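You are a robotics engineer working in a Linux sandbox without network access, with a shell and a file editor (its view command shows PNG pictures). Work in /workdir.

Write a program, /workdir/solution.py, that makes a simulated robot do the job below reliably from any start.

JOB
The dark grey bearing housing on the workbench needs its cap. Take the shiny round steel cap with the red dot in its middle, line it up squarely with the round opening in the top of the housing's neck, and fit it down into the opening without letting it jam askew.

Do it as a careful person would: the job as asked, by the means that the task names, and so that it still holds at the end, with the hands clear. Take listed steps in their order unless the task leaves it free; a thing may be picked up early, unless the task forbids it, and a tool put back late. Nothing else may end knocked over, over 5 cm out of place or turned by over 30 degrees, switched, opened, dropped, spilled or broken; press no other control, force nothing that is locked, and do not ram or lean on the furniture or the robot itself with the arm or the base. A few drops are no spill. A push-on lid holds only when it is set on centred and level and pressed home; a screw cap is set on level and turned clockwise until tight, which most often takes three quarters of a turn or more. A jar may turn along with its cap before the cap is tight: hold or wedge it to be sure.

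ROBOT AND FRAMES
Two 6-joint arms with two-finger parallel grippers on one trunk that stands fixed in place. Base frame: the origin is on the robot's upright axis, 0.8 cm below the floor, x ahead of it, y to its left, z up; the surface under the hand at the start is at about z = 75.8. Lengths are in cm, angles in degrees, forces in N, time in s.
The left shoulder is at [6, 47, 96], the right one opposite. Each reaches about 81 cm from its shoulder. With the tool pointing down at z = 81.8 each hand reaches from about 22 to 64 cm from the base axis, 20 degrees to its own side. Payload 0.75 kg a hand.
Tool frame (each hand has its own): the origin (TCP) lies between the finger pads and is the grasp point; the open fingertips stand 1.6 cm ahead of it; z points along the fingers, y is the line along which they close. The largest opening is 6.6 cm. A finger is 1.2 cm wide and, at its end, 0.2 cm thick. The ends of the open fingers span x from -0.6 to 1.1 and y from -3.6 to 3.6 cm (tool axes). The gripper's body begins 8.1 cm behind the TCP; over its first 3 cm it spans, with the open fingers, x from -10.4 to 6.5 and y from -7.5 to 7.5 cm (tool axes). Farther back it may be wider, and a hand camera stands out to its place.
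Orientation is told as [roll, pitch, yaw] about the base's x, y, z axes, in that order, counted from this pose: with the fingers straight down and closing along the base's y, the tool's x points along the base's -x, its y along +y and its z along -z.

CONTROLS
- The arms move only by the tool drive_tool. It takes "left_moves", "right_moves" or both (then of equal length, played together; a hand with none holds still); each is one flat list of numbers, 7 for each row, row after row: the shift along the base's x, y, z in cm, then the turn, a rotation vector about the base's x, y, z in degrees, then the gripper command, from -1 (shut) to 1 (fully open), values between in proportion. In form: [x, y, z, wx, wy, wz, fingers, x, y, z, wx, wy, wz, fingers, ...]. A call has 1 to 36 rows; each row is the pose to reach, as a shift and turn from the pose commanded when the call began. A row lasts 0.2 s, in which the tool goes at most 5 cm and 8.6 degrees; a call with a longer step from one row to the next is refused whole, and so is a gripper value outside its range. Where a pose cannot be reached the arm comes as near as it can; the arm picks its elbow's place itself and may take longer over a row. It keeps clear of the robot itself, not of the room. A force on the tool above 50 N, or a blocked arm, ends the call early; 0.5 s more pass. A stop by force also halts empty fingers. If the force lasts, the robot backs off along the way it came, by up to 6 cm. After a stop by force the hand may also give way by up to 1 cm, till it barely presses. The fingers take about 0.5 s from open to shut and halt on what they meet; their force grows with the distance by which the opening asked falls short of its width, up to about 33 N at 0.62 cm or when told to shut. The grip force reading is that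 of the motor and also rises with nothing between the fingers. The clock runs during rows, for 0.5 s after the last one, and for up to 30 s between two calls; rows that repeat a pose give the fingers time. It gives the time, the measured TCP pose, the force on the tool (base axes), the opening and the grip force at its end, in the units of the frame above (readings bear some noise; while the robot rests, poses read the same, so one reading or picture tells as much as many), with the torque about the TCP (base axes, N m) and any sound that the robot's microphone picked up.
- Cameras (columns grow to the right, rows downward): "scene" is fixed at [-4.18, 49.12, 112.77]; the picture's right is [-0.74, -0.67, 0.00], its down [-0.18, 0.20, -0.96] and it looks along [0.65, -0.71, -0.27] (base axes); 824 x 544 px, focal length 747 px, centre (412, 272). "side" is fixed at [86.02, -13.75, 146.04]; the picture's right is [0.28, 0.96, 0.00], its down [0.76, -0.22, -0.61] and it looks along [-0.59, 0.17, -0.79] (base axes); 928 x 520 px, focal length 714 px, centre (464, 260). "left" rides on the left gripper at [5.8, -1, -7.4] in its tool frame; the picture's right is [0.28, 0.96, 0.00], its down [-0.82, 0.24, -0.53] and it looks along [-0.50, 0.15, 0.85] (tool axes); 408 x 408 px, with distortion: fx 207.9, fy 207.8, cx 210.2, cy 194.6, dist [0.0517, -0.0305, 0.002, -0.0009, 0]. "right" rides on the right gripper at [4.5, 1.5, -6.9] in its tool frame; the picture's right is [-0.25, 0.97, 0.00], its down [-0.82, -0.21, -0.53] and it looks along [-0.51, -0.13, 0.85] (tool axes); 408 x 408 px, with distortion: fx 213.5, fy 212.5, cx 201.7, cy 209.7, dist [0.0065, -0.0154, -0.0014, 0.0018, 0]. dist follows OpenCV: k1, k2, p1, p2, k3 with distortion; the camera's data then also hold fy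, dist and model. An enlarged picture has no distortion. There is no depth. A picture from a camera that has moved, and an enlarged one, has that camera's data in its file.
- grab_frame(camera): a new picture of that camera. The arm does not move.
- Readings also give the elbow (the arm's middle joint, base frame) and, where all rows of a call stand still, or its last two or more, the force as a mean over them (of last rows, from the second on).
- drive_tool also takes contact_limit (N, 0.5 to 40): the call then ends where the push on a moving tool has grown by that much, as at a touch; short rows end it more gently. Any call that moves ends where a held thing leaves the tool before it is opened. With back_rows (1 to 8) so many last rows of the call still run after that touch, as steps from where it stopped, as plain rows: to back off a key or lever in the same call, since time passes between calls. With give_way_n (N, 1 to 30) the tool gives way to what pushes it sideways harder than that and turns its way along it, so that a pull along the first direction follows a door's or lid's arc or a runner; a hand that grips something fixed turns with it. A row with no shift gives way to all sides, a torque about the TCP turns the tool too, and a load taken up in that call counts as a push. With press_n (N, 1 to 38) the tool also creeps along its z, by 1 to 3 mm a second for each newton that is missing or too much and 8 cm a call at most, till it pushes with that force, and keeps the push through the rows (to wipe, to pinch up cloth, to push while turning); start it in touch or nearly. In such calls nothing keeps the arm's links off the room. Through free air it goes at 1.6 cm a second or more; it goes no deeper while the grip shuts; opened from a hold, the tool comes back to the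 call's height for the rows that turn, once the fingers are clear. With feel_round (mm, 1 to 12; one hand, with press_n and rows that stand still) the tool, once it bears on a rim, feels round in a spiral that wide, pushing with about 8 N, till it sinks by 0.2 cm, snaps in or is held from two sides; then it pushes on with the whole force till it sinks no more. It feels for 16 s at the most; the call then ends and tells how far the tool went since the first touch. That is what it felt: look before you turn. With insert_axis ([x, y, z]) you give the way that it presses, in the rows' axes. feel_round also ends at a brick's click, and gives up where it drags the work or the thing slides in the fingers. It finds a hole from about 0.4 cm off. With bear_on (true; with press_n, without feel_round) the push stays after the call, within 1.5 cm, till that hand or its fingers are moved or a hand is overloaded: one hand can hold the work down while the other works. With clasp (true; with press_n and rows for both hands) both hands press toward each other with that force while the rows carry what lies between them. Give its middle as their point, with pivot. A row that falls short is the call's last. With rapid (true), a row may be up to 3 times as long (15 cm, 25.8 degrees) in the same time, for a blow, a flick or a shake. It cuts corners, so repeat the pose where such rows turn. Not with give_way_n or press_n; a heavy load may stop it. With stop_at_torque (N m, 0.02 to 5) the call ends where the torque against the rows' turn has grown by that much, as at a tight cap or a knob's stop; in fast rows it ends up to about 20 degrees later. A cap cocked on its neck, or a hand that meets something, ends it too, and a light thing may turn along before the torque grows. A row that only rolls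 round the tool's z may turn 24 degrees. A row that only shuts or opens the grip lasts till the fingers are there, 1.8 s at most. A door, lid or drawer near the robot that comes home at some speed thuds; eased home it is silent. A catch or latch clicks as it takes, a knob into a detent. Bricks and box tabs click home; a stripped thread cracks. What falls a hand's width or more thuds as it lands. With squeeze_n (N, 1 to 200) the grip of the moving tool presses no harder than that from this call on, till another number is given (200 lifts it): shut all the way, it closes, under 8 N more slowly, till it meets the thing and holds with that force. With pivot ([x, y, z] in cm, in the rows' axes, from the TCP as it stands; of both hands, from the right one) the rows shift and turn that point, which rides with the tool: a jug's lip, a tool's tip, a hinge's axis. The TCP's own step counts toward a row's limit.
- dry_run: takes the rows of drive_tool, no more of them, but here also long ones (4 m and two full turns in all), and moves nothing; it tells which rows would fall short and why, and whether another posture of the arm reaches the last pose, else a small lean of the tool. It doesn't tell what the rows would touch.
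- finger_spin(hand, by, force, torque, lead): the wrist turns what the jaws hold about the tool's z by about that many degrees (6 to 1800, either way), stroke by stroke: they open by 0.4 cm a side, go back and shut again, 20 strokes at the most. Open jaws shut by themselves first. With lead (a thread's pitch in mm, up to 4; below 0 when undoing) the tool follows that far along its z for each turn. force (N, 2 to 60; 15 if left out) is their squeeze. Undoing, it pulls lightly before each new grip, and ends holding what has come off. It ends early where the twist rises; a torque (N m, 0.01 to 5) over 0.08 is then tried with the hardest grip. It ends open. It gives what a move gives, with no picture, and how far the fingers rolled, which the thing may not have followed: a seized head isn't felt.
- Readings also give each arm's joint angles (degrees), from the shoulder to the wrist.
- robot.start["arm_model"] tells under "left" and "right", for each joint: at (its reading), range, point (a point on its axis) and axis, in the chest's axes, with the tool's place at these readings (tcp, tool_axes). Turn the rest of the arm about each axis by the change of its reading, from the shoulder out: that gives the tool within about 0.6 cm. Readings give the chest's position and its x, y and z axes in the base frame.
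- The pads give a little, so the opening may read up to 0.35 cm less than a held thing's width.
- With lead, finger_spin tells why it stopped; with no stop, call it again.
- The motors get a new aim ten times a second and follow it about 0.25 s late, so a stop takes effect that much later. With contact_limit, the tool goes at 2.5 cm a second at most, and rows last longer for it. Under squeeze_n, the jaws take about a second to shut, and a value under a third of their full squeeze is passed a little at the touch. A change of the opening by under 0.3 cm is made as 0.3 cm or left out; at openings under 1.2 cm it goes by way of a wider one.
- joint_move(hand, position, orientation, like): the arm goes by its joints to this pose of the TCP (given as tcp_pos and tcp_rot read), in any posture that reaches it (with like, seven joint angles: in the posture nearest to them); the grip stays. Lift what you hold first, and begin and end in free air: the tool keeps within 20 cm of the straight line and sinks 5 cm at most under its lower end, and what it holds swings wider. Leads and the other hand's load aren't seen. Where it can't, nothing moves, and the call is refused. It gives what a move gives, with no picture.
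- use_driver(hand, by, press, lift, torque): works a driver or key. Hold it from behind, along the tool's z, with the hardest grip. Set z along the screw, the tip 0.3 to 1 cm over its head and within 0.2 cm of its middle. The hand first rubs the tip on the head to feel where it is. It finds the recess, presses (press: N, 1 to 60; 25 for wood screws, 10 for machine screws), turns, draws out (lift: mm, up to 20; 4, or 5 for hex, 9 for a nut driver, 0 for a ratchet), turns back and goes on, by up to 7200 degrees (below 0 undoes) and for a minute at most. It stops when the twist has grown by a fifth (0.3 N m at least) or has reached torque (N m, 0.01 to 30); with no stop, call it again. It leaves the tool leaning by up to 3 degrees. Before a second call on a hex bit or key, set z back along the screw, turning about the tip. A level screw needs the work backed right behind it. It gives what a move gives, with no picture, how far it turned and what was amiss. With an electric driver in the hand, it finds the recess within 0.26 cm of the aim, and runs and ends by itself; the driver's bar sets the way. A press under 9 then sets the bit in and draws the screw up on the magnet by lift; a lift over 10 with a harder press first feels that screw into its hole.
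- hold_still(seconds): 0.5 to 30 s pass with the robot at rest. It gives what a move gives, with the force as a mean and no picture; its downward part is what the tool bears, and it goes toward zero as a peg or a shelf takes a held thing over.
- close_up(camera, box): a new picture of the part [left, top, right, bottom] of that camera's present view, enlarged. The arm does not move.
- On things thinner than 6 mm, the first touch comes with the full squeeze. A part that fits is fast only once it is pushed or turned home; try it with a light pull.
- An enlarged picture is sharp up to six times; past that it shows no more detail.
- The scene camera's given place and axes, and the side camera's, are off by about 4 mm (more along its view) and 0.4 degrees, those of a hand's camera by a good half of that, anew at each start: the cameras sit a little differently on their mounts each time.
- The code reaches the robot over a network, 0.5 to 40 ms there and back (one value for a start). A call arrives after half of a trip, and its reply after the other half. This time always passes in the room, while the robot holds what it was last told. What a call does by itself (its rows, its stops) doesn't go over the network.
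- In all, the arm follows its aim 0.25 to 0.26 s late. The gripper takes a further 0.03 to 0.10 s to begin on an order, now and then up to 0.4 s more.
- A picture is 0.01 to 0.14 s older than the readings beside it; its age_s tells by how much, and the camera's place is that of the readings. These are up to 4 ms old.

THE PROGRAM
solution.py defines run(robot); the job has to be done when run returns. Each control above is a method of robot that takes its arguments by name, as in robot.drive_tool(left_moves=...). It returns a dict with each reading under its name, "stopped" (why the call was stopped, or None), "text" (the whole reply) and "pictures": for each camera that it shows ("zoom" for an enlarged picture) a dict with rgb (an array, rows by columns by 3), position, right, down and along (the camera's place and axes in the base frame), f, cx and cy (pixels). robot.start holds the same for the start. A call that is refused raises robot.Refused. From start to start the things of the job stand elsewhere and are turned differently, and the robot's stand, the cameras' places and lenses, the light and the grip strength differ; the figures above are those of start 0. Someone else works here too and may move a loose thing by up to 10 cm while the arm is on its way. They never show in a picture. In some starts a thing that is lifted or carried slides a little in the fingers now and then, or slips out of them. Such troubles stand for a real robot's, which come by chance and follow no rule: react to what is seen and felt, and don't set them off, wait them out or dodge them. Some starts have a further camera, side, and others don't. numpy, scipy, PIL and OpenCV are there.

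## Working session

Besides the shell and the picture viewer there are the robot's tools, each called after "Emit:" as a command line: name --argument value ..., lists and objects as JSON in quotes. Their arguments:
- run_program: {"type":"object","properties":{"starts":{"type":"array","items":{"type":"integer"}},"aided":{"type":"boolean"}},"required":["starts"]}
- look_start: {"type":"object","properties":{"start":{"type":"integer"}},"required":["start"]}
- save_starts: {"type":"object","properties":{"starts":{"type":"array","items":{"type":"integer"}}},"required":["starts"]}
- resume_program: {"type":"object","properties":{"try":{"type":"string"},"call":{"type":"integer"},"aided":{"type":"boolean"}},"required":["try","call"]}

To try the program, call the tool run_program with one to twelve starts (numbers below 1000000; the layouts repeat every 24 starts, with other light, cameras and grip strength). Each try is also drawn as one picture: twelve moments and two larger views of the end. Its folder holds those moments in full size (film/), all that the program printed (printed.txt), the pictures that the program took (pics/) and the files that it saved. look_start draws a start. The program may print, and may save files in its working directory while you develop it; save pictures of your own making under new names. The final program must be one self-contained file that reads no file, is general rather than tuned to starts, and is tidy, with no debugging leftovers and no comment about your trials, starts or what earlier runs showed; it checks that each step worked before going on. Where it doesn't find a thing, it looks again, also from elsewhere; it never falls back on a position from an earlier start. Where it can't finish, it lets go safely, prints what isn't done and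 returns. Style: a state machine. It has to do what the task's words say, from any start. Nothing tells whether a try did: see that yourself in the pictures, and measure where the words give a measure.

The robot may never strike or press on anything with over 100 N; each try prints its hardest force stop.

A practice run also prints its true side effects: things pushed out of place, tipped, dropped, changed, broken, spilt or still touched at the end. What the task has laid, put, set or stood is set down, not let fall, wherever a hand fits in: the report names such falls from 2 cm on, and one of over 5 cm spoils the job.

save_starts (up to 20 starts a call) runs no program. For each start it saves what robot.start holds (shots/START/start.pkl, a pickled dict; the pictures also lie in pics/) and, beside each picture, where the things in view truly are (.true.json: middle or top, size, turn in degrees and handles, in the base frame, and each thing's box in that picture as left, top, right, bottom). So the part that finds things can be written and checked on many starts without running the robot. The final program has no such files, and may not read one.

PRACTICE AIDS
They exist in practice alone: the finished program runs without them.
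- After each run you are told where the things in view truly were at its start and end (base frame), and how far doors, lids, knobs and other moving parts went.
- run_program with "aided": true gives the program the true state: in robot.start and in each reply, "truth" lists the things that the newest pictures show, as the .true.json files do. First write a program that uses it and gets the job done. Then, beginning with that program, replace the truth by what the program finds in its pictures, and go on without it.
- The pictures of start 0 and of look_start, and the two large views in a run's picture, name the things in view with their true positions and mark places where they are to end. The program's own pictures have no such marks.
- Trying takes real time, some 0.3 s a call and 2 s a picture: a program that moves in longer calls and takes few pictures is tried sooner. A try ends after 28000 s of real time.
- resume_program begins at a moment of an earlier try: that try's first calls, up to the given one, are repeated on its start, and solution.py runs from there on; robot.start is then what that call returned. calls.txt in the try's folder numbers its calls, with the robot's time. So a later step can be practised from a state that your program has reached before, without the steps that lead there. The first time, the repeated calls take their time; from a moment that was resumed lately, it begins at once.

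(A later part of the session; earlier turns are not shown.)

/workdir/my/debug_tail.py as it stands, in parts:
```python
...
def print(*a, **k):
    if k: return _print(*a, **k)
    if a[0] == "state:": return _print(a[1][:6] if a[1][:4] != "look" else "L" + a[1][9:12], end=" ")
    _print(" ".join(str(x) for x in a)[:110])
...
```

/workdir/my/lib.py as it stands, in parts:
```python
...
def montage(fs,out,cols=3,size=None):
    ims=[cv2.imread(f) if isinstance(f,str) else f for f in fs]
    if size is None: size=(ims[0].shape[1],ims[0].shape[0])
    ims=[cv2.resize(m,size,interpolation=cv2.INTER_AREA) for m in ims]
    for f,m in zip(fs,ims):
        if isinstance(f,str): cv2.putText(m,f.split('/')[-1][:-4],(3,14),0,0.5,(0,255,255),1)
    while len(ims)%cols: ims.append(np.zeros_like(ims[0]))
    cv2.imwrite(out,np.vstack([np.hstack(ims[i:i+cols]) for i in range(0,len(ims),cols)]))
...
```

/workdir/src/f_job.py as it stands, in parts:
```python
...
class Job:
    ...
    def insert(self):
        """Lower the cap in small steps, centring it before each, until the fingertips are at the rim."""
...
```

Emit:
run_program --starts '[186,187,188,189,190,191,192,193,194,195,196,197]'

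```text
start 186: the program ran to its end; ended at 125 s after 131 calls; force stops 0; side effects: none; picture: runs/069_start186/film.png
truly, at the start (base frame, cm): steel cap middle [44.4, -1.6, 75.5], turned 95.0 degrees; bearing housing middle [44.2, 17.0, 78.5], turned 88.0 degrees; steel hammer middle [50.5, 40.1, 76.4], turned 92.0 degrees; combination pliers middle [54.9, 8.9, 75.6], turned 83.0 degrees; combination pliers handle middle [56.7, 8.8, 75.6], turned to 0.0 degrees (shut 0.0, open 32.0); bent washer middle [62.6, 37.7, 75.1], turned 139.0 degrees; bent washer's raised half middle [63.6, 36.8, 75.1], turned to 0.0 degrees (shut 0.0, open 30.0); tied copper hank middle [67.5, 26.4, 75.9], turned -33.0 degrees
truly, at the end (base frame, cm): steel cap middle [44.1, 16.9, 77.1], turned 108.0 degrees; bearing housing bore top [44.2, 17.0, 76.4], turned 88.0 degrees; bearing housing middle [44.2, 17.0, 78.5], turned 88.0 degrees; long screwdriver middle [49.4, -28.5, 75.8], turned 110.0 degrees; steel hammer middle [50.5, 40.1, 76.4], turned 92.0 degrees; combination pliers middle [54.9, 8.9, 75.6], turned 83.0 degrees; combination pliers handle middle [56.7, 8.8, 75.6], turned to 0.0 degrees (shut 0.0, open 32.0)
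truly, parts that move: combination pliers handle turns from 0 (shut) to 32 (open) degrees: 0 at the start, 0 to 0 on the way, 0 at the end; bent washer's raised half turns from 0 (shut) to 30 (open) degrees: 0 at the start, 0 to 0 on the way, 0 at the end
state: survey
state: plan
state: approach
state: grasp
state: carry
state: line_up
state: insert
state: release
state: inspect
Done: the cap lies level at the bottom of the bore.

start 187: the program ran to its end; ended at 153 s after 152 calls; force stops 0; side effects: none; picture: runs/069_start187/film.png
truly, at the start (base frame, cm): steel cap middle [52.4, -3.2, 76.2], turned 89.0 degrees; bearing housing bore top [51.1, 16.9, 77.2], turned 93.0 degrees; bearing housing middle [51.1, 16.9, 79.2], turned 93.0 degrees; combination pliers middle [63.1, 12.4, 76.3], turned 60.0 degrees; combination pliers handle middle [64.8, 11.6, 76.3], turned to 0.0 degrees (shut 0.0, open 32.0); steel hammer middle [61.1, 37.5, 77.2], turned 84.0 degrees; bent washer's raised half middle [69.2, 28.0, 75.9], turned to 0.0 degrees (shut 0.0, open 30.0); bent washer middle [69.1, 29.3, 75.9], turned 91.0 degrees
truly, at the end (base frame, cm): steel cap middle [51.1, 17.0, 77.8], turned 102.0 degrees; bearing housing bore top [51.1, 16.9, 77.2], turned 93.0 degrees; bearing housing middle [51.1, 16.9, 79.2], turned 93.0 degrees; steel hammer middle [61.1, 37.5, 77.2], turned 84.0 degrees; long screwdriver middle [60.3, -36.5, 76.6], turned 119.0 degrees
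truly, parts that move: combination pliers handle turns from 0 (shut) to 32 (open) degrees: 0 at the start, 0 to 0 on the way, 0 at the end; bent washer's raised half turns from 0 (shut) to 30 (open) degrees: 0 at the start, 0 to 0 on the way, 0 at the end
state: survey
state: plan
state: choose_spot
state: approach
state: look_for_cap
state: survey
state: plan
state: choose_spot
state: approach
state: grasp
state: set_down
interrupted: stopped in row 9 (left hand): the held thing left the tool; the commanded pose is now the measured one
state: recover
state: look_for_cap
state: survey
state: plan
state: approach
state: grasp
state: carry
state: line_up
state: insert
state: release
state: inspect
Done: the cap lies level at the bottom of the bore.

start 188: the program ran to its end; ended at 105 s after 105 calls; force stops 0; side effects: none; picture: runs/069_start188/film.png
truly, at the start (base frame, cm): steel cap middle [35.8, -11.2, 76.1], turned 94.0 degrees; bearing housing bore top [33.0, 8.8, 77.1], turned 93.0 degrees; bearing housing middle [33.0, 8.8, 79.1], turned 93.0 degrees; combination pliers middle [44.8, -2.0, 76.2], turned 98.0 degrees; combination pliers handle middle [46.5, -1.6, 76.2], turned to 0.0 degrees (shut 0.0, open 32.0); tied copper hank middle [59.0, -5.1, 77.0], turned 104.0 degrees; long screwdriver middle [43.5, -36.5, 76.5], turned 84.0 degrees; bent washer's raised half middle [50.9, 29.8, 75.7], turned to 0.0 degrees (shut 0.0, open 30.0); copper scrap tray middle [64.6, -11.3, 78.2], turned 94.0 degrees; steel hammer middle [39.8, 34.9, 77.0], turned 109.0 degrees; tied copper hank middle [61.5, 18.0, 76.7], turned 109.0 degrees; tied copper hank middle [69.2, -18.4, 77.0], turned 169.0 degrees; scrap scale tare button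 middle [56.3, -51.3, 77.4], slid to -0.0 (shut 0.0, open 0.2); long steel drift middle [76.5, -10.4, 81.3], turned 94.0 degrees; scrap scale middle [64.5, -45.3, 76.4], turned -86.0 degrees
truly, at the end (base frame, cm): steel cap middle [33.0, 8.7, 77.7], turned 121.0 degrees; bearing housing bore top [33.0, 8.8, 77.1], turned 93.0 degrees; steel hammer middle [39.8, 34.9, 77.0], turned 109.0 degrees; long screwdriver middle [43.5, -36.5, 76.5], turned 84.0 degrees; bearing housing middle [33.0, 8.8, 79.1], turned 93.0 degrees; bent washer middle [50.0, 30.8, 75.7], turned 131.0 degrees; bent washer's raised half middle [50.9, 29.8, 75.7], turned to 0.0 degrees (shut 0.0, open 30.0); combination pliers middle [44.8, -2.0, 76.2], turned 98.0 degrees; combination pliers handle middle [46.5, -1.6, 76.2], turned to 0.0 degrees (shut 0.0, open 32.0); scrap scale tare button middle [56.3, -51.3, 77.4], slid to -0.0 (shut 0.0, open 0.2); tied copper hank middle [61.5, 18.0, 76.7], turned 109.0 degrees; tied copper hank middle [59.0, -5.1, 77.0], turned 104.0 degrees
truly, parts that move: combination pliers handle turns from 0 (shut) to 32 (open) degrees: 0 at the start, 0 to 0 on the way, 0 at the end; bent washer's raised half turns from 0 (shut) to 30 (open) degrees: 0 at the start, 0 to 0 on the way, 0 at the end; scrap scale tare button slides from 0 (shut) to 2 (open) mm: -0 at the start, -0 to -0 on the way, -0 at the end
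state: survey
state: plan
state: approach
state: look_for_cap
state: survey
state: plan
state: approach
state: grasp
state: carry
state: line_up
state: insert
state: release
state: inspect
Done: the cap lies level at the bottom of the bore.

start 189: the program ran to its end; ended at 730 s after 138 calls; force stops 0; side effects: none; picture: runs/069_start189/film.png
truly, at the start (base frame, cm): steel cap middle [47.4, -19.7, 75.0], turned 88.0 degrees; bearing housing bore top [47.2, 1.8, 75.9], turned 91.0 degrees; bearing housing middle [47.2, 1.8, 78.0], turned 91.0 degrees; steel hammer middle [58.5, 18.7, 75.8], turned 97.0 degrees; combination pliers middle [60.7, -6.7, 75.1], turned 90.0 degrees; combination pliers handle middle [62.5, -6.6, 75.1], turned to 0.0 degrees (shut 0.0, open 32.0); bent washer's raised half middle [67.1, 19.4, 74.6], turned to 0.0 degrees (shut 0.0, open 30.0); bent washer middle [67.1, 20.8, 74.6], turned 91.0 degrees; tied copper hank middle [71.8, 9.7, 75.5], turned 138.0 degrees
truly, at the end (base frame, cm): steel hammer middle [58.5, 18.7, 75.8], turned 97.0 degrees; bearing housing middle [47.2, 1.8, 78.0], turned 91.0 degrees; long screwdriver middle [51.1, -46.2, 75.4], turned 93.0 degrees
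truly, parts that move: combination pliers handle turns from 0 (shut) to 32 (open) degrees: 0 at the start, 0 to 0 on the way, 0 at the end; bent washer's raised half turns from 0 (shut) to 30 (open) degrees: 0 at the start, 0 to 0 on the way, 0 at the end
state: survey
state: plan
state: approach
state: look_for_cap
state: survey
state: plan
state: approach
state: grasp
state: carry
state: line_up
state: insert
interrupted: stopped in row 1 (right hand): the held thing left the tool; the commanded pose is now the measured one
state: recover
state: look_for_cap
state: survey
state: inspect
state: search_bench
NOT DONE: the cap is neither seen dot up in the bore nor found on the bench.

start 190: the program ran to its end; ended at 127 s after 103 calls; force stops 0; side effects: none; picture: runs/069_start190/film.png
truly, at the start (base frame, cm): steel cap middle [49.1, -15.4, 75.6], turned 90.0 degrees; bearing housing bore top [44.2, 4.7, 76.6], turned 89.0 degrees; bearing housing middle [44.2, 4.7, 78.6], turned 89.0 degrees; combination pliers middle [55.0, 0.5, 75.7], turned 74.0 degrees; combination pliers handle middle [56.8, 0.1, 75.7], turned to 0.0 degrees (shut 0.0, open 32.0); long screwdriver middle [59.6, -40.6, 76.0], turned 94.0 degrees; tied copper hank middle [70.4, -10.7, 76.5], turned 101.0 degrees
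truly, at the end (base frame, cm): steel cap middle [44.2, 4.7, 77.2], turned 128.0 degrees; bearing housing bore top [44.2, 4.7, 76.6], turned 89.0 degrees; steel hammer middle [54.8, 24.1, 76.5], turned 90.0 degrees; bearing housing middle [44.2, 4.7, 78.6], turned 89.0 degrees; bent washer middle [62.8, 17.8, 75.3], turned 140.0 degrees; long screwdriver middle [59.6, -40.6, 76.0], turned 94.0 degrees; bent washer's raised half middle [63.8, 16.9, 75.3], turned to 0.0 degrees (shut 0.0, open 30.0)
truly, parts that move: combination pliers handle turns from 0 (shut) to 32 (open) degrees: 0 at the start, 0 to 0 on the way, 0 at the end; bent washer's raised half turns from 0 (shut) to 30 (open) degrees: 0 at the start, 0 to 0 on the way, 0 at the end
state: survey
state: plan
state: choose_spot
state: approach
state: grasp
state: set_down
interrupted: stopped in row 13 (right hand): the held thing left the tool; the commanded pose is now the measured one
state: recover
state: look_for_cap
state: survey
state: plan
state: approach
state: grasp
state: carry
state: line_up
state: insert
state: release
state: inspect
Done: the cap lies level at the bottom of the bore.

start 191: the program ran to its end; ended at 235 s after 215 calls; force stops 0; side effects: none; picture: runs/069_start191/film.png
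truly, at the start (base frame, cm): steel cap middle [51.1, -15.5, 76.1], turned 95.0 degrees; bearing housing middle [49.1, 4.1, 79.1], turned 89.0 degrees
truly, at the end (base frame, cm): steel cap middle [49.1, 4.2, 77.7], turned 129.0 degrees; bearing housing bore top [49.1, 4.1, 77.1], turned 89.0 degrees; steel hammer middle [51.6, 26.4, 77.1], turned 106.0 degrees; bearing housing middle [49.1, 4.1, 79.1], turned 89.0 degrees
truly, parts that move: combination pliers handle turns from 0 (shut) to 32 (open) degrees: 0 at the start, 0 to 0 on the way, 0 at the end; bent washer's raised half turns from 0 (shut) to 30 (open) degrees: 0 at the start, 0 to 0 on the way, 0 at the end
state: survey
state: plan
state: choose_spot
state: approach
state: grasp
state: set_down
interrupted: stopped in row 4 (right hand): the held thing left the tool; the commanded pose is now the measured one
state: recover
state: look_for_cap
state: survey
state: plan
state: choose_spot
state: approach
state: grasp
state: set_down
interrupted: stopped in row 4 (right hand): the held thing left the tool; the commanded pose is now the measured one
state: recover
state: look_for_cap
state: survey
state: plan
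state: choose_spot
state: approach
state: grasp
state: set_down
state: plan
state: approach
state: grasp
state: carry
interrupted: stopped in row 8 (left hand): the held thing left the tool; the commanded pose is now the measured one
state: recover
state: look_for_cap
state: survey
state: plan
state: approach
state: grasp
state: carry
state: line_up
state: insert
state: release
state: inspect
Done: the cap lies level at the bottom of the bore.

start 192: the program ran to its end; ended at 137 s after 113 calls; force stops 0; side effects: none; picture: runs/069_start192/film.png
truly, at the start (base frame, cm): steel cap middle [55.5, -8.8, 76.4], turned 96.0 degrees; bearing housing middle [51.3, 10.2, 79.4], turned 93.0 degrees
truly, at the end (base frame, cm): steel cap middle [51.4, 10.2, 78.0], turned 131.0 degrees; bearing housing bore top [51.3, 10.2, 77.3], turned 93.0 degrees; bearing housing middle [51.3, 10.2, 79.4], turned 93.0 degrees; steel hammer middle [56.3, 35.5, 77.3], turned 92.0 degrees; bent washer middle [63.2, 25.3, 76.0], turned 144.0 degrees; long screwdriver middle [62.6, -34.3, 76.8], turned 89.0 degrees; bent washer's raised half middle [64.3, 24.6, 76.0], turned to 0.0 degrees (shut 0.0, open 30.0)
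truly, parts that move: bent washer's raised half turns from 0 (shut) to 30 (open) degrees: 0 at the start, 0 to 0 on the way, 0 at the end; combination pliers handle turns from 0 (shut) to 32 (open) degrees: 0 at the start, 0 to 0 on the way, 0 at the end; scrap scale tare button slides from 0 (shut) to 2 (open) mm: -0 at the start, -0 to -0 on the way, -0 at the end
state: survey
state: plan
state: choose_spot
state: approach
state: grasp
state: set_down
state: plan
state: approach
state: grasp
state: carry
state: line_up
state: insert
state: release
state: inspect
Done: the cap lies level at the bottom of the bore.

start 193: the program ran to its end; ended at 245 s after 255 calls; force stops 0; side effects: none; picture: runs/069_start193/film.png
truly, at the start (base frame, cm): steel cap middle [43.4, -13.4, 76.4], turned 90.0 degrees; bearing housing bore top [41.3, 5.9, 77.3], turned 88.0 degrees; bearing housing middle [41.3, 5.9, 79.4], turned 88.0 degrees; combination pliers middle [53.7, -0.8, 76.5], turned 94.0 degrees; bent washer's raised half middle [55.3, 27.5, 76.0], turned to 0.0 degrees (shut 0.0, open 30.0); bent washer middle [55.1, 28.9, 76.0], turned 100.0 degrees; combination pliers handle middle [55.5, -0.6, 76.5], turned to 0.0 degrees (shut 0.0, open 32.0); steel hammer middle [47.5, 34.5, 77.2], turned 53.0 degrees; tied copper hank middle [66.1, -7.4, 77.2], turned 103.0 degrees; tied copper hank middle [68.8, 15.6, 76.9], turned 78.0 degrees
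truly, at the end (base frame, cm): steel cap middle [41.3, 5.9, 78.0], turned 126.0 degrees; bearing housing bore top [41.3, 5.9, 77.3], turned 88.0 degrees; bearing housing middle [41.3, 5.9, 79.4], turned 88.0 degrees; steel hammer middle [47.5, 34.5, 77.2], turned 53.0 degrees; bent washer's raised half middle [55.3, 27.5, 76.0], turned to 0.0 degrees (shut 0.0, open 30.0); long screwdriver middle [56.1, -37.9, 76.7], turned 93.0 degrees; combination pliers middle [53.7, -0.8, 76.5], turned 94.0 degrees
truly, parts that move: bent washer's raised half turns from 0 (shut) to 30 (open) degrees: 0 at the start, 0 to 0 on the way, 0 at the end; combination pliers handle turns from 0 (shut) to 32 (open) degrees: 0 at the start, 0 to 0 on the way, 0 at the end
state: survey
state: plan
state: approach
state: look_for_cap
state: survey
state: plan
state: choose_spot
state: approach
state: grasp
state: set_down
state: plan
state: approach
state: grasp
state: carry
state: line_up
state: insert
state: recover
state: carry
state: line_up
state: insert
state: release
state: inspect
Done: the cap lies level at the bottom of the bore.

start 194: the program ran to its end; ended at 172 s after 166 calls; force stops 0; side effects: none; picture: runs/069_start194/film.png
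truly, at the start (base frame, cm): steel cap middle [48.2, -8.8, 75.4], turned 88.0 degrees; bearing housing bore top [47.8, 9.4, 76.3], turned 86.0 degrees; bearing housing middle [47.8, 9.4, 78.4], turned 86.0 degrees; combination pliers middle [59.5, 2.9, 75.5], turned 92.0 degrees; combination pliers handle middle [61.3, 3.0, 75.5], turned to 0.0 degrees (shut 0.0, open 32.0); tied copper hank middle [67.0, 16.2, 75.9], turned -86.0 degrees; bent washer's raised half middle [66.2, 26.6, 75.0], turned to 0.0 degrees (shut 0.0, open 30.0); steel hammer middle [54.0, 33.6, 76.2], turned 51.0 degrees; bent washer middle [67.2, 27.6, 75.0], turned 44.0 degrees
truly, at the end (base frame, cm): steel cap middle [47.7, 9.5, 77.0], turned 121.0 degrees; bearing housing bore top [47.8, 9.4, 76.3], turned 86.0 degrees; bearing housing middle [47.8, 9.4, 78.4], turned 86.0 degrees; steel hammer middle [54.0, 33.6, 76.2], turned 51.0 degrees; long screwdriver middle [58.9, -33.4, 75.8], turned 91.0 degrees
truly, parts that move: combination pliers handle turns from 0 (shut) to 32 (open) degrees: 0 at the start, 0 to 0 on the way, 0 at the end; bent washer's raised half turns from 0 (shut) to 30 (open) degrees: 0 at the start, 0 to 0 on the way, 0 at the end
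state: survey
state: plan
state: choose_spot
state: approach
state: grasp
state: set_down
interrupted: stopped in row 6 (right hand): the held thing left the tool; the commanded pose is now the measured one
state: recover
state: look_for_cap
state: survey
state: plan
state: choose_spot
state: approach
state: grasp
state: set_down
interrupted: stopped in row 7 (right hand): the held thing left the tool; the commanded pose is now the measured one
state: recover
state: look_for_cap
state: survey
state: plan
state: approach
state: grasp
state: carry
state: line_up
state: insert
state: release
state: inspect
Done: the cap lies level at the bottom of the bore.

start 195: the program ran to its end; ended at 119 s after 109 calls; force stops 0; side effects: none; picture: runs/069_start195/film.png
truly, at the start (base frame, cm): steel cap middle [47.0, -5.6, 75.1], turned 92.0 degrees; bearing housing middle [47.4, 14.8, 78.1], turned 89.0 degrees; combination pliers middle [56.6, 4.7, 75.2], turned 82.0 degrees; combination pliers handle middle [58.4, 4.6, 75.2], turned to 0.0 degrees (shut 0.0, open 32.0); steel hammer middle [57.0, 38.9, 76.0], turned 102.0 degrees; bent washer middle [66.6, 31.6, 74.8], turned 130.0 degrees; bent washer's raised half middle [67.4, 30.5, 74.8], turned to 0.0 degrees (shut 0.0, open 30.0); tied copper hank middle [70.7, 22.6, 75.6], turned 83.0 degrees
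truly, at the end (base frame, cm): steel cap middle [47.4, 14.8, 76.7], turned 132.0 degrees; bearing housing bore top [47.4, 14.8, 76.1], turned 89.0 degrees; bearing housing middle [47.4, 14.8, 78.1], turned 89.0 degrees; long screwdriver middle [56.5, -29.8, 75.5], turned 90.0 degrees; steel hammer middle [57.0, 38.9, 76.0], turned 102.0 degrees; combination pliers middle [56.6, 4.7, 75.2], turned 82.0 degrees
truly, parts that move: combination pliers handle turns from 0 (shut) to 32 (open) degrees: 0 at the start, 0 to 0 on the way, 0 at the end; bent washer's raised half turns from 0 (shut) to 30 (open) degrees: 0 at the start, 0 to 0 on the way, 0 at the end
state: survey
state: plan
state: choose_spot
state: approach
state: grasp
state: set_down
state: plan
state: approach
state: look_for_cap
state: survey
state: plan
state: approach
state: grasp
state: carry
state: line_up
state: insert
state: release
state: inspect
Done: the cap lies level at the bottom of the bore.

start 196: the program ran to its end; ended at 80 s after 75 calls; force stops 0; side effects: none; picture: runs/069_start196/film.png
truly, at the start (base frame, cm): steel cap middle [40.9, -1.8, 76.0], turned 82.0 degrees; bearing housing bore top [40.2, 16.7, 76.9], turned 84.0 degrees; bearing housing middle [40.2, 16.7, 79.0], turned 84.0 degrees; bent washer middle [51.6, 32.1, 75.6], turned 128.0 degrees; bent washer's raised half middle [52.5, 31.0, 75.6], turned to 0.0 degrees (shut 0.0, open 30.0); combination pliers middle [53.3, 10.4, 76.1], turned 91.0 degrees; combination pliers handle middle [55.1, 10.5, 76.1], turned to 0.0 degrees (shut 0.0, open 32.0); tied copper hank middle [61.1, 24.8, 76.6], turned 98.0 degrees; tied copper hank middle [64.1, 2.1, 76.9], turned 97.0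 degrees; steel hammer middle [57.1, 43.8, 76.8], turned 125.0 degrees; copper scrap tray middle [68.5, -5.1, 78.2], turned 87.0 degrees; tied copper hank middle [71.8, -13.2, 76.9], turned 162.0 degrees; long screwdriver middle [48.0, -33.2, 76.4], turned 119.0 degrees
truly, at the end (base frame, cm): steel cap middle [40.2, 16.7, 77.6], turned 91.0 degrees; bearing housing bore top [40.2, 16.8, 76.9], turned 84.0 degrees; bearing housing middle [40.2, 16.8, 79.0], turned 84.0 degrees; bent washer middle [51.6, 32.1, 75.6], turned 128.0 degrees; bent washer's raised half middle [52.5, 31.0, 75.6], turned to 0.0 degrees (shut 0.0, open 30.0); long screwdriver middle [48.0, -33.2, 76.4], turned 119.0 degrees; combination pliers middle [53.3, 10.4, 76.1], turned 91.0 degrees; steel hammer middle [57.1, 43.8, 76.8], turned 125.0 degrees; tied copper hank middle [61.1, 24.8, 76.6], turned 98.0 degrees; combination pliers handle middle [55.1, 10.5, 76.1], turned to 0.0 degrees (shut 0.0, open 32.0); scrap scale tare button middle [60.2, -38.7, 77.3], slid to -0.0 (shut 0.0, open 0.2)
truly, parts that move: bent washer's raised half turns from 0 (shut) to 30 (open) degrees: 0 at the start, 0 to 0 on the way, 0 at the end; combination pliers handle turns from 0 (shut) to 32 (open) degrees: 0 at the start, 0 to 0 on the way, 0 at the end; scrap scale tare button slides from 0 (shut) to 2 (open) mm: -0 at the start, -0 to -0 on the way, -0 at the end
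state: survey
state: plan
state: approach
state: grasp
state: carry
state: line_up
state: insert
state: line_up
state: insert
state: release
state: inspect
Done: the cap lies level at the bottom of the bore.

start 197: the program ran to its end; ended at 107 s after 88 calls; force stops 0; side effects: none; picture: runs/069_start197/film.png
truly, at the start (base frame, cm): steel cap middle [38.1, -8.9, 76.1], turned 96.0 degrees; bearing housing bore top [33.9, 11.4, 77.1], turned 88.0 degrees; bearing housing middle [33.9, 11.4, 79.1], turned 88.0 degrees; combination pliers middle [45.2, 2.1, 76.3], turned 88.0 degrees; combination pliers handle middle [47.0, 2.1, 76.3], turned to 0.0 degrees (shut 0.0, open 32.0); bent washer's raised half middle [51.3, 28.8, 75.8], turned to 0.0 degrees (shut 0.0, open 30.0); bent washer middle [52.2, 29.8, 75.8], turned 48.0 degrees; tied copper hank middle [61.2, 17.5, 76.6], turned 148.0 degrees; tied copper hank middle [58.8, -2.3, 76.9], turned 104.0 degrees; steel hammer middle [36.9, 34.5, 77.0], turned 70.0 degrees; copper scrap tray middle [63.9, -8.6, 78.4], turned 94.0 degrees
truly, at the end (base frame, cm): steel cap middle [33.9, 11.5, 77.7], turned 122.0 degrees; bearing housing bore top [33.9, 11.4, 77.1], turned 88.0 degrees; steel hammer middle [36.9, 34.5, 77.0], turned 70.0 degrees; bearing housing middle [33.9, 11.4, 79.1], turned 88.0 degrees; long screwdriver middle [44.7, -33.6, 76.5], turned 109.0 degrees; bent washer's raised half middle [51.3, 28.8, 75.8], turned to 0.0 degrees (shut 0.0, open 30.0); bent washer middle [52.2, 29.8, 75.8], turned 48.0 degrees; scrap scale tare button middle [57.0, -42.5, 77.5], slid to -0.0 (shut 0.0, open 0.2); combination pliers middle [45.2, 2.1, 76.3], turned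 88.0 degrees; combination pliers handle middle [47.0, 2.1, 76.3], turned to 0.0 degrees (shut 0.0, open 32.0); tied copper hank middle [61.2, 17.5, 76.6], turned 148.0 degrees
truly, parts that move: combination pliers handle turns from 0 (shut) to 32 (open) degrees: 0 at the start, 0 to 0 on the way, 0 at the end; bent washer's raised half turns from 0 (shut) to 30 (open) degrees: 0 at the start, 0 to 0 on the way, 0 at the end; scrap scale tare button slides from 0 (shut) to 2 (open) mm: -0 at the start, -0 to -0 on the way, -0 at the end
state: survey
state: plan
state: choose_spot
state: approach
state: grasp
state: set_down
state: plan
state: approach
state: grasp
state: carry
state: line_up
state: insert
state: release
state: inspect
Done: the cap lies level at the bottom of the bore.
```

```bash
cd /workdir && cp solution.py my/solution_069.py && rm -rf my/src_069 && cp -r src my/src_069 && tr '\n' ';' < runs/069_start189/calls.txt | cut -c1-2200; echo; ls runs/069_start189/pics/*.png | xargs -n1 basename | tr '\n' ' '
```

```text
1 0.4 s grab_frame;2 0.6 s close_up;3 1.4 s grab_frame;4 1.5 s close_up;5 6.7 s drive_tool;6 11.0 s drive_tool;7 11.0 s close_up;8 11.8 s close_up;9 12.2 s grab_frame;10 14.9 s drive_tool;11 14.9 s close_up;12 17.0 s drive_tool;13 17.0 s grab_frame;14 17.2 s close_up;15 18.0 s grab_frame;16 18.1 s close_up;17 18.5 s close_up;18 19.0 s close_up;19 19.5 s close_up;20 20.0 s grab_frame;21 20.1 s close_up;22 23.1 s drive_tool;23 23.1 s close_up;24 23.8 s close_up;25 24.2 s grab_frame;26 27.9 s drive_tool;27 27.9 s close_up;28 29.8 s drive_tool;29 29.8 s close_up;30 30.9 s drive_tool;31 31.6 s drive_tool;32 31.6 s close_up;33 33.2 s drive_tool;34 34.7 s drive_tool;35 34.7 s close_up;36 37.2 s drive_tool;37 40.8 s drive_tool;38 43.1 s drive_tool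;39 43.1 s close_up;40 43.4 s close_up;41 45.4 s drive_tool;42 46.9 s drive_tool;43 46.9 s close_up;44 48.5 s drive_tool;45 49.3 s drive_tool;46 50.0 s drive_tool;47 51.3 s drive_tool;48 52.8 s drive_tool;49 53.9 s drive_tool;50 55.6 s drive_tool;51 55.6 s grab_frame;52 55.9 s close_up;53 56.5 s grab_frame;54 56.6 s close_up;55 57.1 s close_up;56 57.5 s close_up;57 58.0 s close_up;58 58.6 s grab_frame;59 58.6 s close_up;60 59.1 s close_up;61 59.6 s close_up;62 60.0 s close_up;63 60.4 s grab_frame;64 60.5 s close_up;65 60.9 s close_up;66 61.2 s close_up;67 61.6 s close_up;68 62.0 s grab_frame;69 62.1 s close_up;70 62.5 s close_up;71 62.8 s close_up;72 63.1 s close_up;73 64.6 s drive_tool;74 69.3 s drive_tool;75 77.2 s drive_tool;76 79.0 s drive_tool;77 79.0 s close_up;78 79.7 s close_up;79 80.4 s close_up;80 86.3 s drive_tool;81 94.1 s drive_tool;82 95.8 s drive_tool;83 95.8 s grab_frame;84 95.9 s close_up;85 117.0 s close_up;86 137.4 s close_up;87 157.2 s grab_frame;88 157.3 s close_up;89 173.6 s close_up;90 193.1 s close_up;91 209.8 s grab_frame;92 209.8 s close_up;93 228.3 s close_up;94 245.1 s close_up;95 263.4 s grab_frame;96 263.5 s close_up;97 281.2 s close_up;98 297.2 s close_up;99 313.0 s grab_frame;100 313.1 s close_up;101 331.5 s close_up;102 351.1 s close_up;103 368.6 s grab_frame;104 368.7 s close_up;105 382.4 s close_up;106 399.7 s close_up;107 417.3 s drive_tool;108 417.3 s grab_frame;109 417.4 s close_up;110 429.

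000_left.png 000_right.png 000_scene.png 000_side.png 001_side.png 002_zoom.png 003_side.png 004_zoom.png 008_zoom.png 009_zoom.png 011_right.png 013_zoom.png 016_side.png 017_zoom.png 018_side.png 019_zoom.png 020_zoom.png 021_zoom.png 022_zoom.png 023_scene.png 024_zoom.png 026_zoom.png 027_zoom.png 028_right.png 031_zoom.png 033_zoom.png 036_zoom.png 040_zoom.png 045_zoom.png 046_zoom.png 050_zoom.png 059_side.png 060_zoom.png 061_side.png 062_zoom.png 063_zoom.png 064_zoom.png 065_zoom.png 067_scene.png 068_zoom.png 069_zoom.png 070_zoom.png 071_zoom.png 072_right.png 073_zoom.png 074_zoom.png 075_zoom.png 076_zoom.png 077_left.png 078_zoom.png 079_zoom.png 080_zoom.png 081_zoom.png 088_zoom.png 089_zoom.png 090_zoom.png 096_side.png 097_zoom.png 098_zoom.png 100_zoom.png 102_scene.png 103_zoom.png 104_zoom.png 106_zoom.png 108_left.png 110_zoom.png 111_zoom.png 113_zoom.png 115_right.png 117_zoom.png 118_zoom.png 120_zoom.png 122_side.png 124_zoom.png 125_zoom.png 127_zoom.png 129_scene.png 130_zoom.png 131_zoom.png 132_zoom.png 135_left.png 136_zoom.png 137_zoom.png 139_zoom.png 142_left.png 143_zoom.png 144_zoom.png 145_zoom.png 148_left.png 149_zoom.png 150_zoom.png 152_zoom.png 156_right.png 157_zoom.png 158_zoom.png 159_zoom.png 162_right.png 163_zoom.png 164_zoom.png 166_zoom.png 169_right.png 170_zoom.png 171_zoom.png 172_zoom.png 
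```

```bash
cd /workdir && python3 -c "
import sys; sys.path.insert(0,'my')
from lib import *
d='runs/069_start189/pics/'
montage([d+n for n in ['046_zoom.png','050_zoom.png','060_zoom.png','076_zoom.png','089_zoom.png','090_zoom.png']],'my/a.jpg',3,(480,420))
"
```

```text
(no output)
```

View /workdir/my/a.jpg

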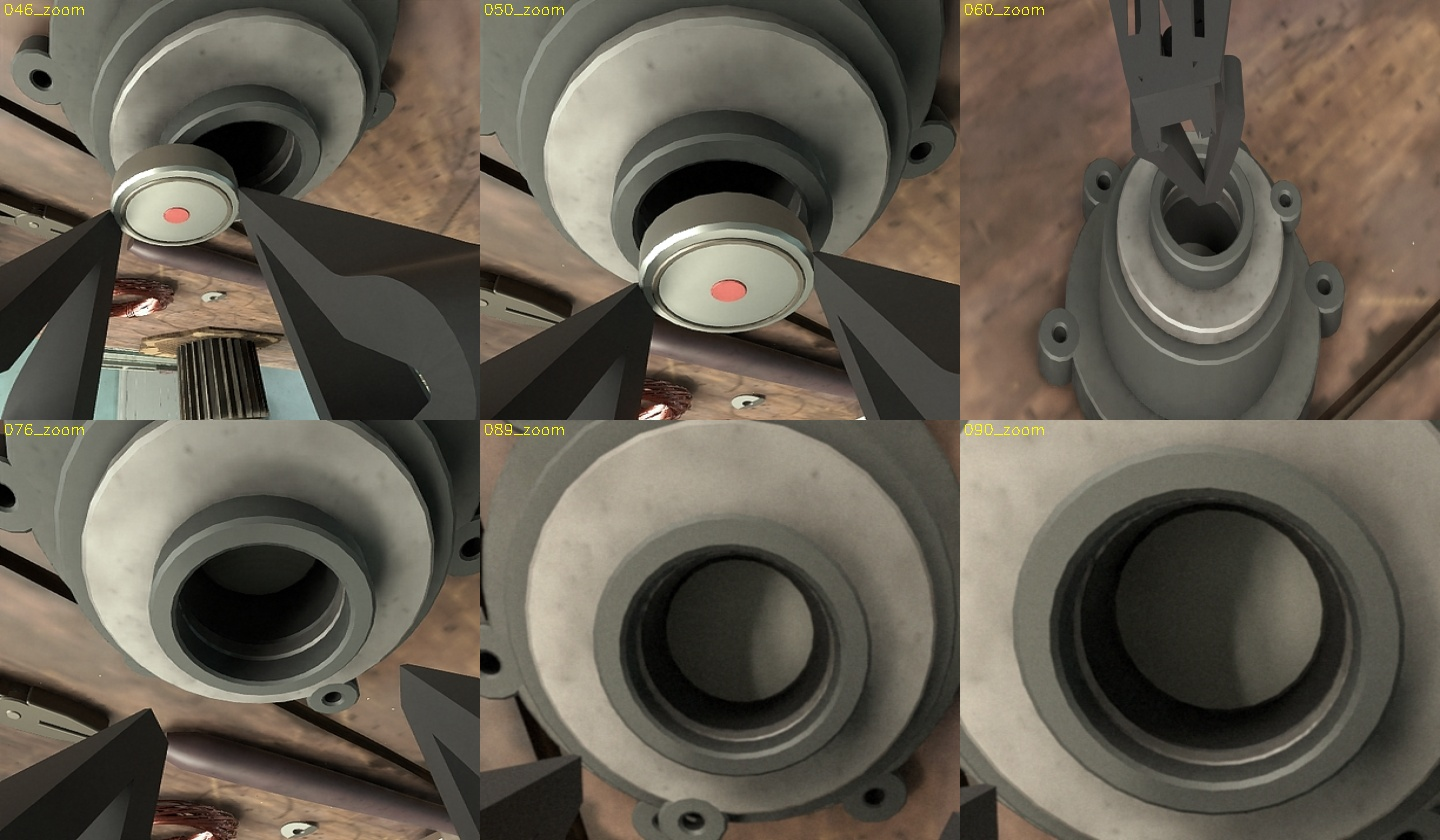

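```bash
cd /workdir && python3 -c "
import sys,glob; sys.path.insert(0,'my')
from lib import *
d='runs/069_start189/pics/'
montage([d+n for n in ['059_side.png','096_side.png','102_scene.png','002_zoom.png']],'my/a.jpg',2,(800,480))
"; ls runs/*start152/pics/*zoom.png | wc -l; cat runs/*start152/printed.txt | tr '\n' ' '
```

```text
190
state: survey state: plan state: choose_spot state: approach state: grasp state: set_down interrupted: stopped in row 9 (right hand): the held thing left the tool; the commanded pose is now the measured one state: recover state: look_for_cap state: survey state: plan state: approach state: grasp state: carry state: line_up interrupted: stopped in row 6 (left hand): the held thing left the tool; the commanded pose is now the measured one state: recover state: look_for_cap state: survey state: inspect state: search_bench NOT DONE: the cap is seen neither in the bore nor on the bench. survey plan choose approa grasp set_do plan approa grasp carry lower DROP 1.2 3.9 | z82.2 t0 H[42.9, 8.1] fz-4.4 lag-0.0 recove Lcap survey plan approa grasp carry lower line_u insert releas inspec Done: the cap lies level at the bottom of the bore. survey plan choose approa grasp set_do plan approa grasp carry line_u DROP 1.6 1.5 | z82.2 t0 H[42.9, 8.1] fz-3.0 lag-0.0 recove Lcap survey plan choose approa grasp set_do plan approa grasp carry line_u insert releas inspec Done: the cap lies level at the bottom of the bore. 
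```

View /workdir/my/a.jpg

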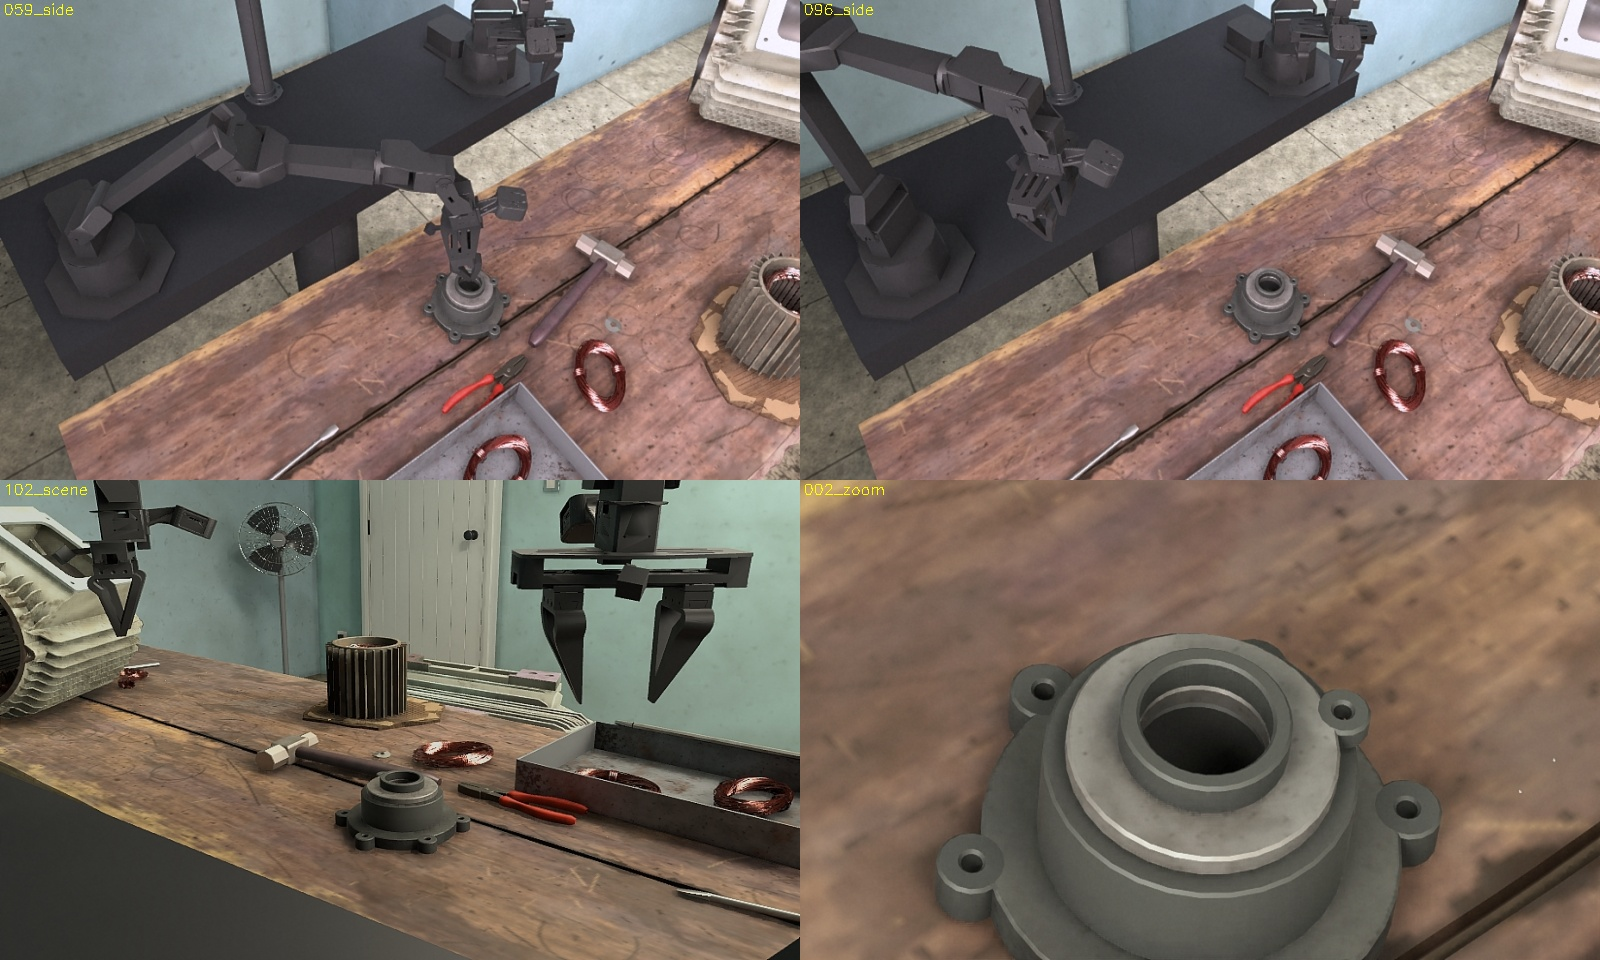

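```bash
cd /workdir && python3 - <<'E'
import glob,re,collections,numpy as np
C=collections.Counter(); n=0; over=[]
for f in sorted(glob.glob('runs/*_start*/printed.txt')):
    s=int(f.split('start')[1].split('/')[0])
    t=open(f).read()
    if s<100 or 'DROP' in t: continue
    n+=1
    for m in re.finditer(r'(\w+)\s+interrupted: stopped in row \d+ \(\w+ hand\): the held',t):
        C[m.group(1)[:6]]+=1
        if m.group(1)[:6] in('line_u','insert','lower'): over.append((f[5:-12],m.group(1),t.strip().splitlines()[-1][-60:]))
print(n,C); print(*over,sep='\n')
T=[]
for f in sorted(glob.glob('runs/0[5-6]*_start*/log.txt')):
    t0=None;k=0
    for l in open(f):
        if 'STATE line_up' in l and t0 is None: t0=float(l.split()[0]);k=0
        if 'nudge' in l: k+=1
        if 'STATE look' in l or 'STATE set_down' in l: t0=None
        if 'STATE release' in l and t0 is not None: T.append((float(l.split()[0])-t0,k)); t0=None
print(len(T),np.percentile(T,[10,50,90],axis=0))
E
sed -n 50,90p runs/068_start175/log.txt | grep -v "held\|bore" | cut -c1-150
```

```text
141 Counter({'set_do': 11, 'carry': 9, 'measur': 7, 'stand_': 3, 'insert': 2, 'line_u': 2, 'releas': 1})
('047_start130', 'insert', 'y inspec Done: the cap lies level at the bottom of the bore.')
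('047_start132', 'line_u', 'roa NOT DONE: the cap lies where the fingers cannot take it.')
('058_start152', 'line_up', ' DONE: the cap is seen neither in the bore nor on the bench.')
('069_start189', 'insert', 'p is neither seen dot up in the bore nor found on the bench.')
45 [[ 15.02   2.4 ]
 [ 27.9   15.  ]
 [118.46  67.8 ]]
39.5 INS off 0.15 gap 0.43 tilt 0.29 depth 0.80 False 
41.0   sink [39.01 16.48 83.88] 0.04 
41.0 INS off 0.03 gap 0.26 tilt 0.37 depth 0.80 False 
42.6   nudge [ 0.    0.   -0.    0.   -0.27  0.31] [ 0.04 -0.04  0.  ] [-0.11  0.16 -0.79] 0.02 
42.6 INS off 0.12 gap 0.24 tilt 0.17 depth 0.80 False 
44.1   sink [39.2  16.32 83.76] 0.06 
44.1 INS off 0.21 gap 0.11 tilt 0.34 depth 0.80 False 
45.7   nudge [ 0.   -0.22  0.    0.    0.51  0.1 ] [-0.14  0.08 -0.06] [ 0.05  0.48 -0.21] 0.00 
46.4   nudge [ 0.   -0.    0.    0.   -0.38 -1.53] [-0.09  0.01 -0.04] [ 0.06  0.13 -1.97] -0.01 
47.2   nudge [ 0.   -0.   -0.   -0.19 -0.19  1.4 ] [ 0.15 -0.07  0.01] [-0.14 -0.4  -1.15] 0.03 
47.9   nudge [ 0.    0.   -0.    0.14  0.44  0.62] [ 0.02  0.11 -0.  ] [0.13 0.26 0.32] 0.05 
48.6   nudge [ 0.   -0.    0.    0.37 -0.16 -1.31] [-0.05 -0.01  0.05] [ 0.06  0.24 -1.18] 0.09 
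48.6 INS off 0.04 gap 0.30 tilt 0.29 depth 0.80 False 
50.1   sink [39.15 16.26 83.89] 0.18 
50.1 INS off 0.24 gap 0.28 tilt 0.37 depth 0.80 False 
51.8   nudge [ 0.   -0.    0.   -0.31  0.42  0.61] [-0.1   0.18 -0.27] [ 0.6   0.57 -0.85] -0.02 
52.5   nudge [ 0.   -0.32 -0.    0.25 -0.34  0.  ] [ 0.07 -0.23  0.26] [-0.64 -0.08 -0.47] 0.23 
53.2   nudge [ 0.    0.28  0.   -0.49  0.36  0.2 ] [ 0.03  0.17 -0.01] [ 0.48  0.13 -0.53] 0.22 
54.0   nudge [ 0.   -0.   -0.    0.54 -0.24 -0.41] [-0.07  0.08 -0.11] [ 0.33  0.4  -0.58] 0.09 
54.7   nudge [ 0.   -0.   -0.    0.   -0.23  0.71] [ 0.06 -0.06 -0.15] [-0.08  0.09 -0.31] 0.04 
55.4   nudge [ 0.   -0.22 -0.    0.    0.36 -0.5 ] [-0.06 -0.16  0.28] [-0.51  0.21 -0.48] 0.32 
56.1   nudge [ 0.    0.34  0.   -0.59  0.   -0.07] [ 0.04  0.11 -0.01] [ 0.34  0.   -1.04] 0.30 
56.9   nudge [ 0.   -0.    0.    0.43  0.   -0.79] [-0.04  0.06 -0.2 ] [ 0.33  0.29 -1.46] 0.11 
56.9 INS off 0.05 gap 0.10 tilt 0.45 depth 0.80 False 
58.4   sink [39.05 16.5  83.64] 0.17 
58.4 INS off 0.05 gap 0.03 tilt 0.51 depth 0.80 False 
```

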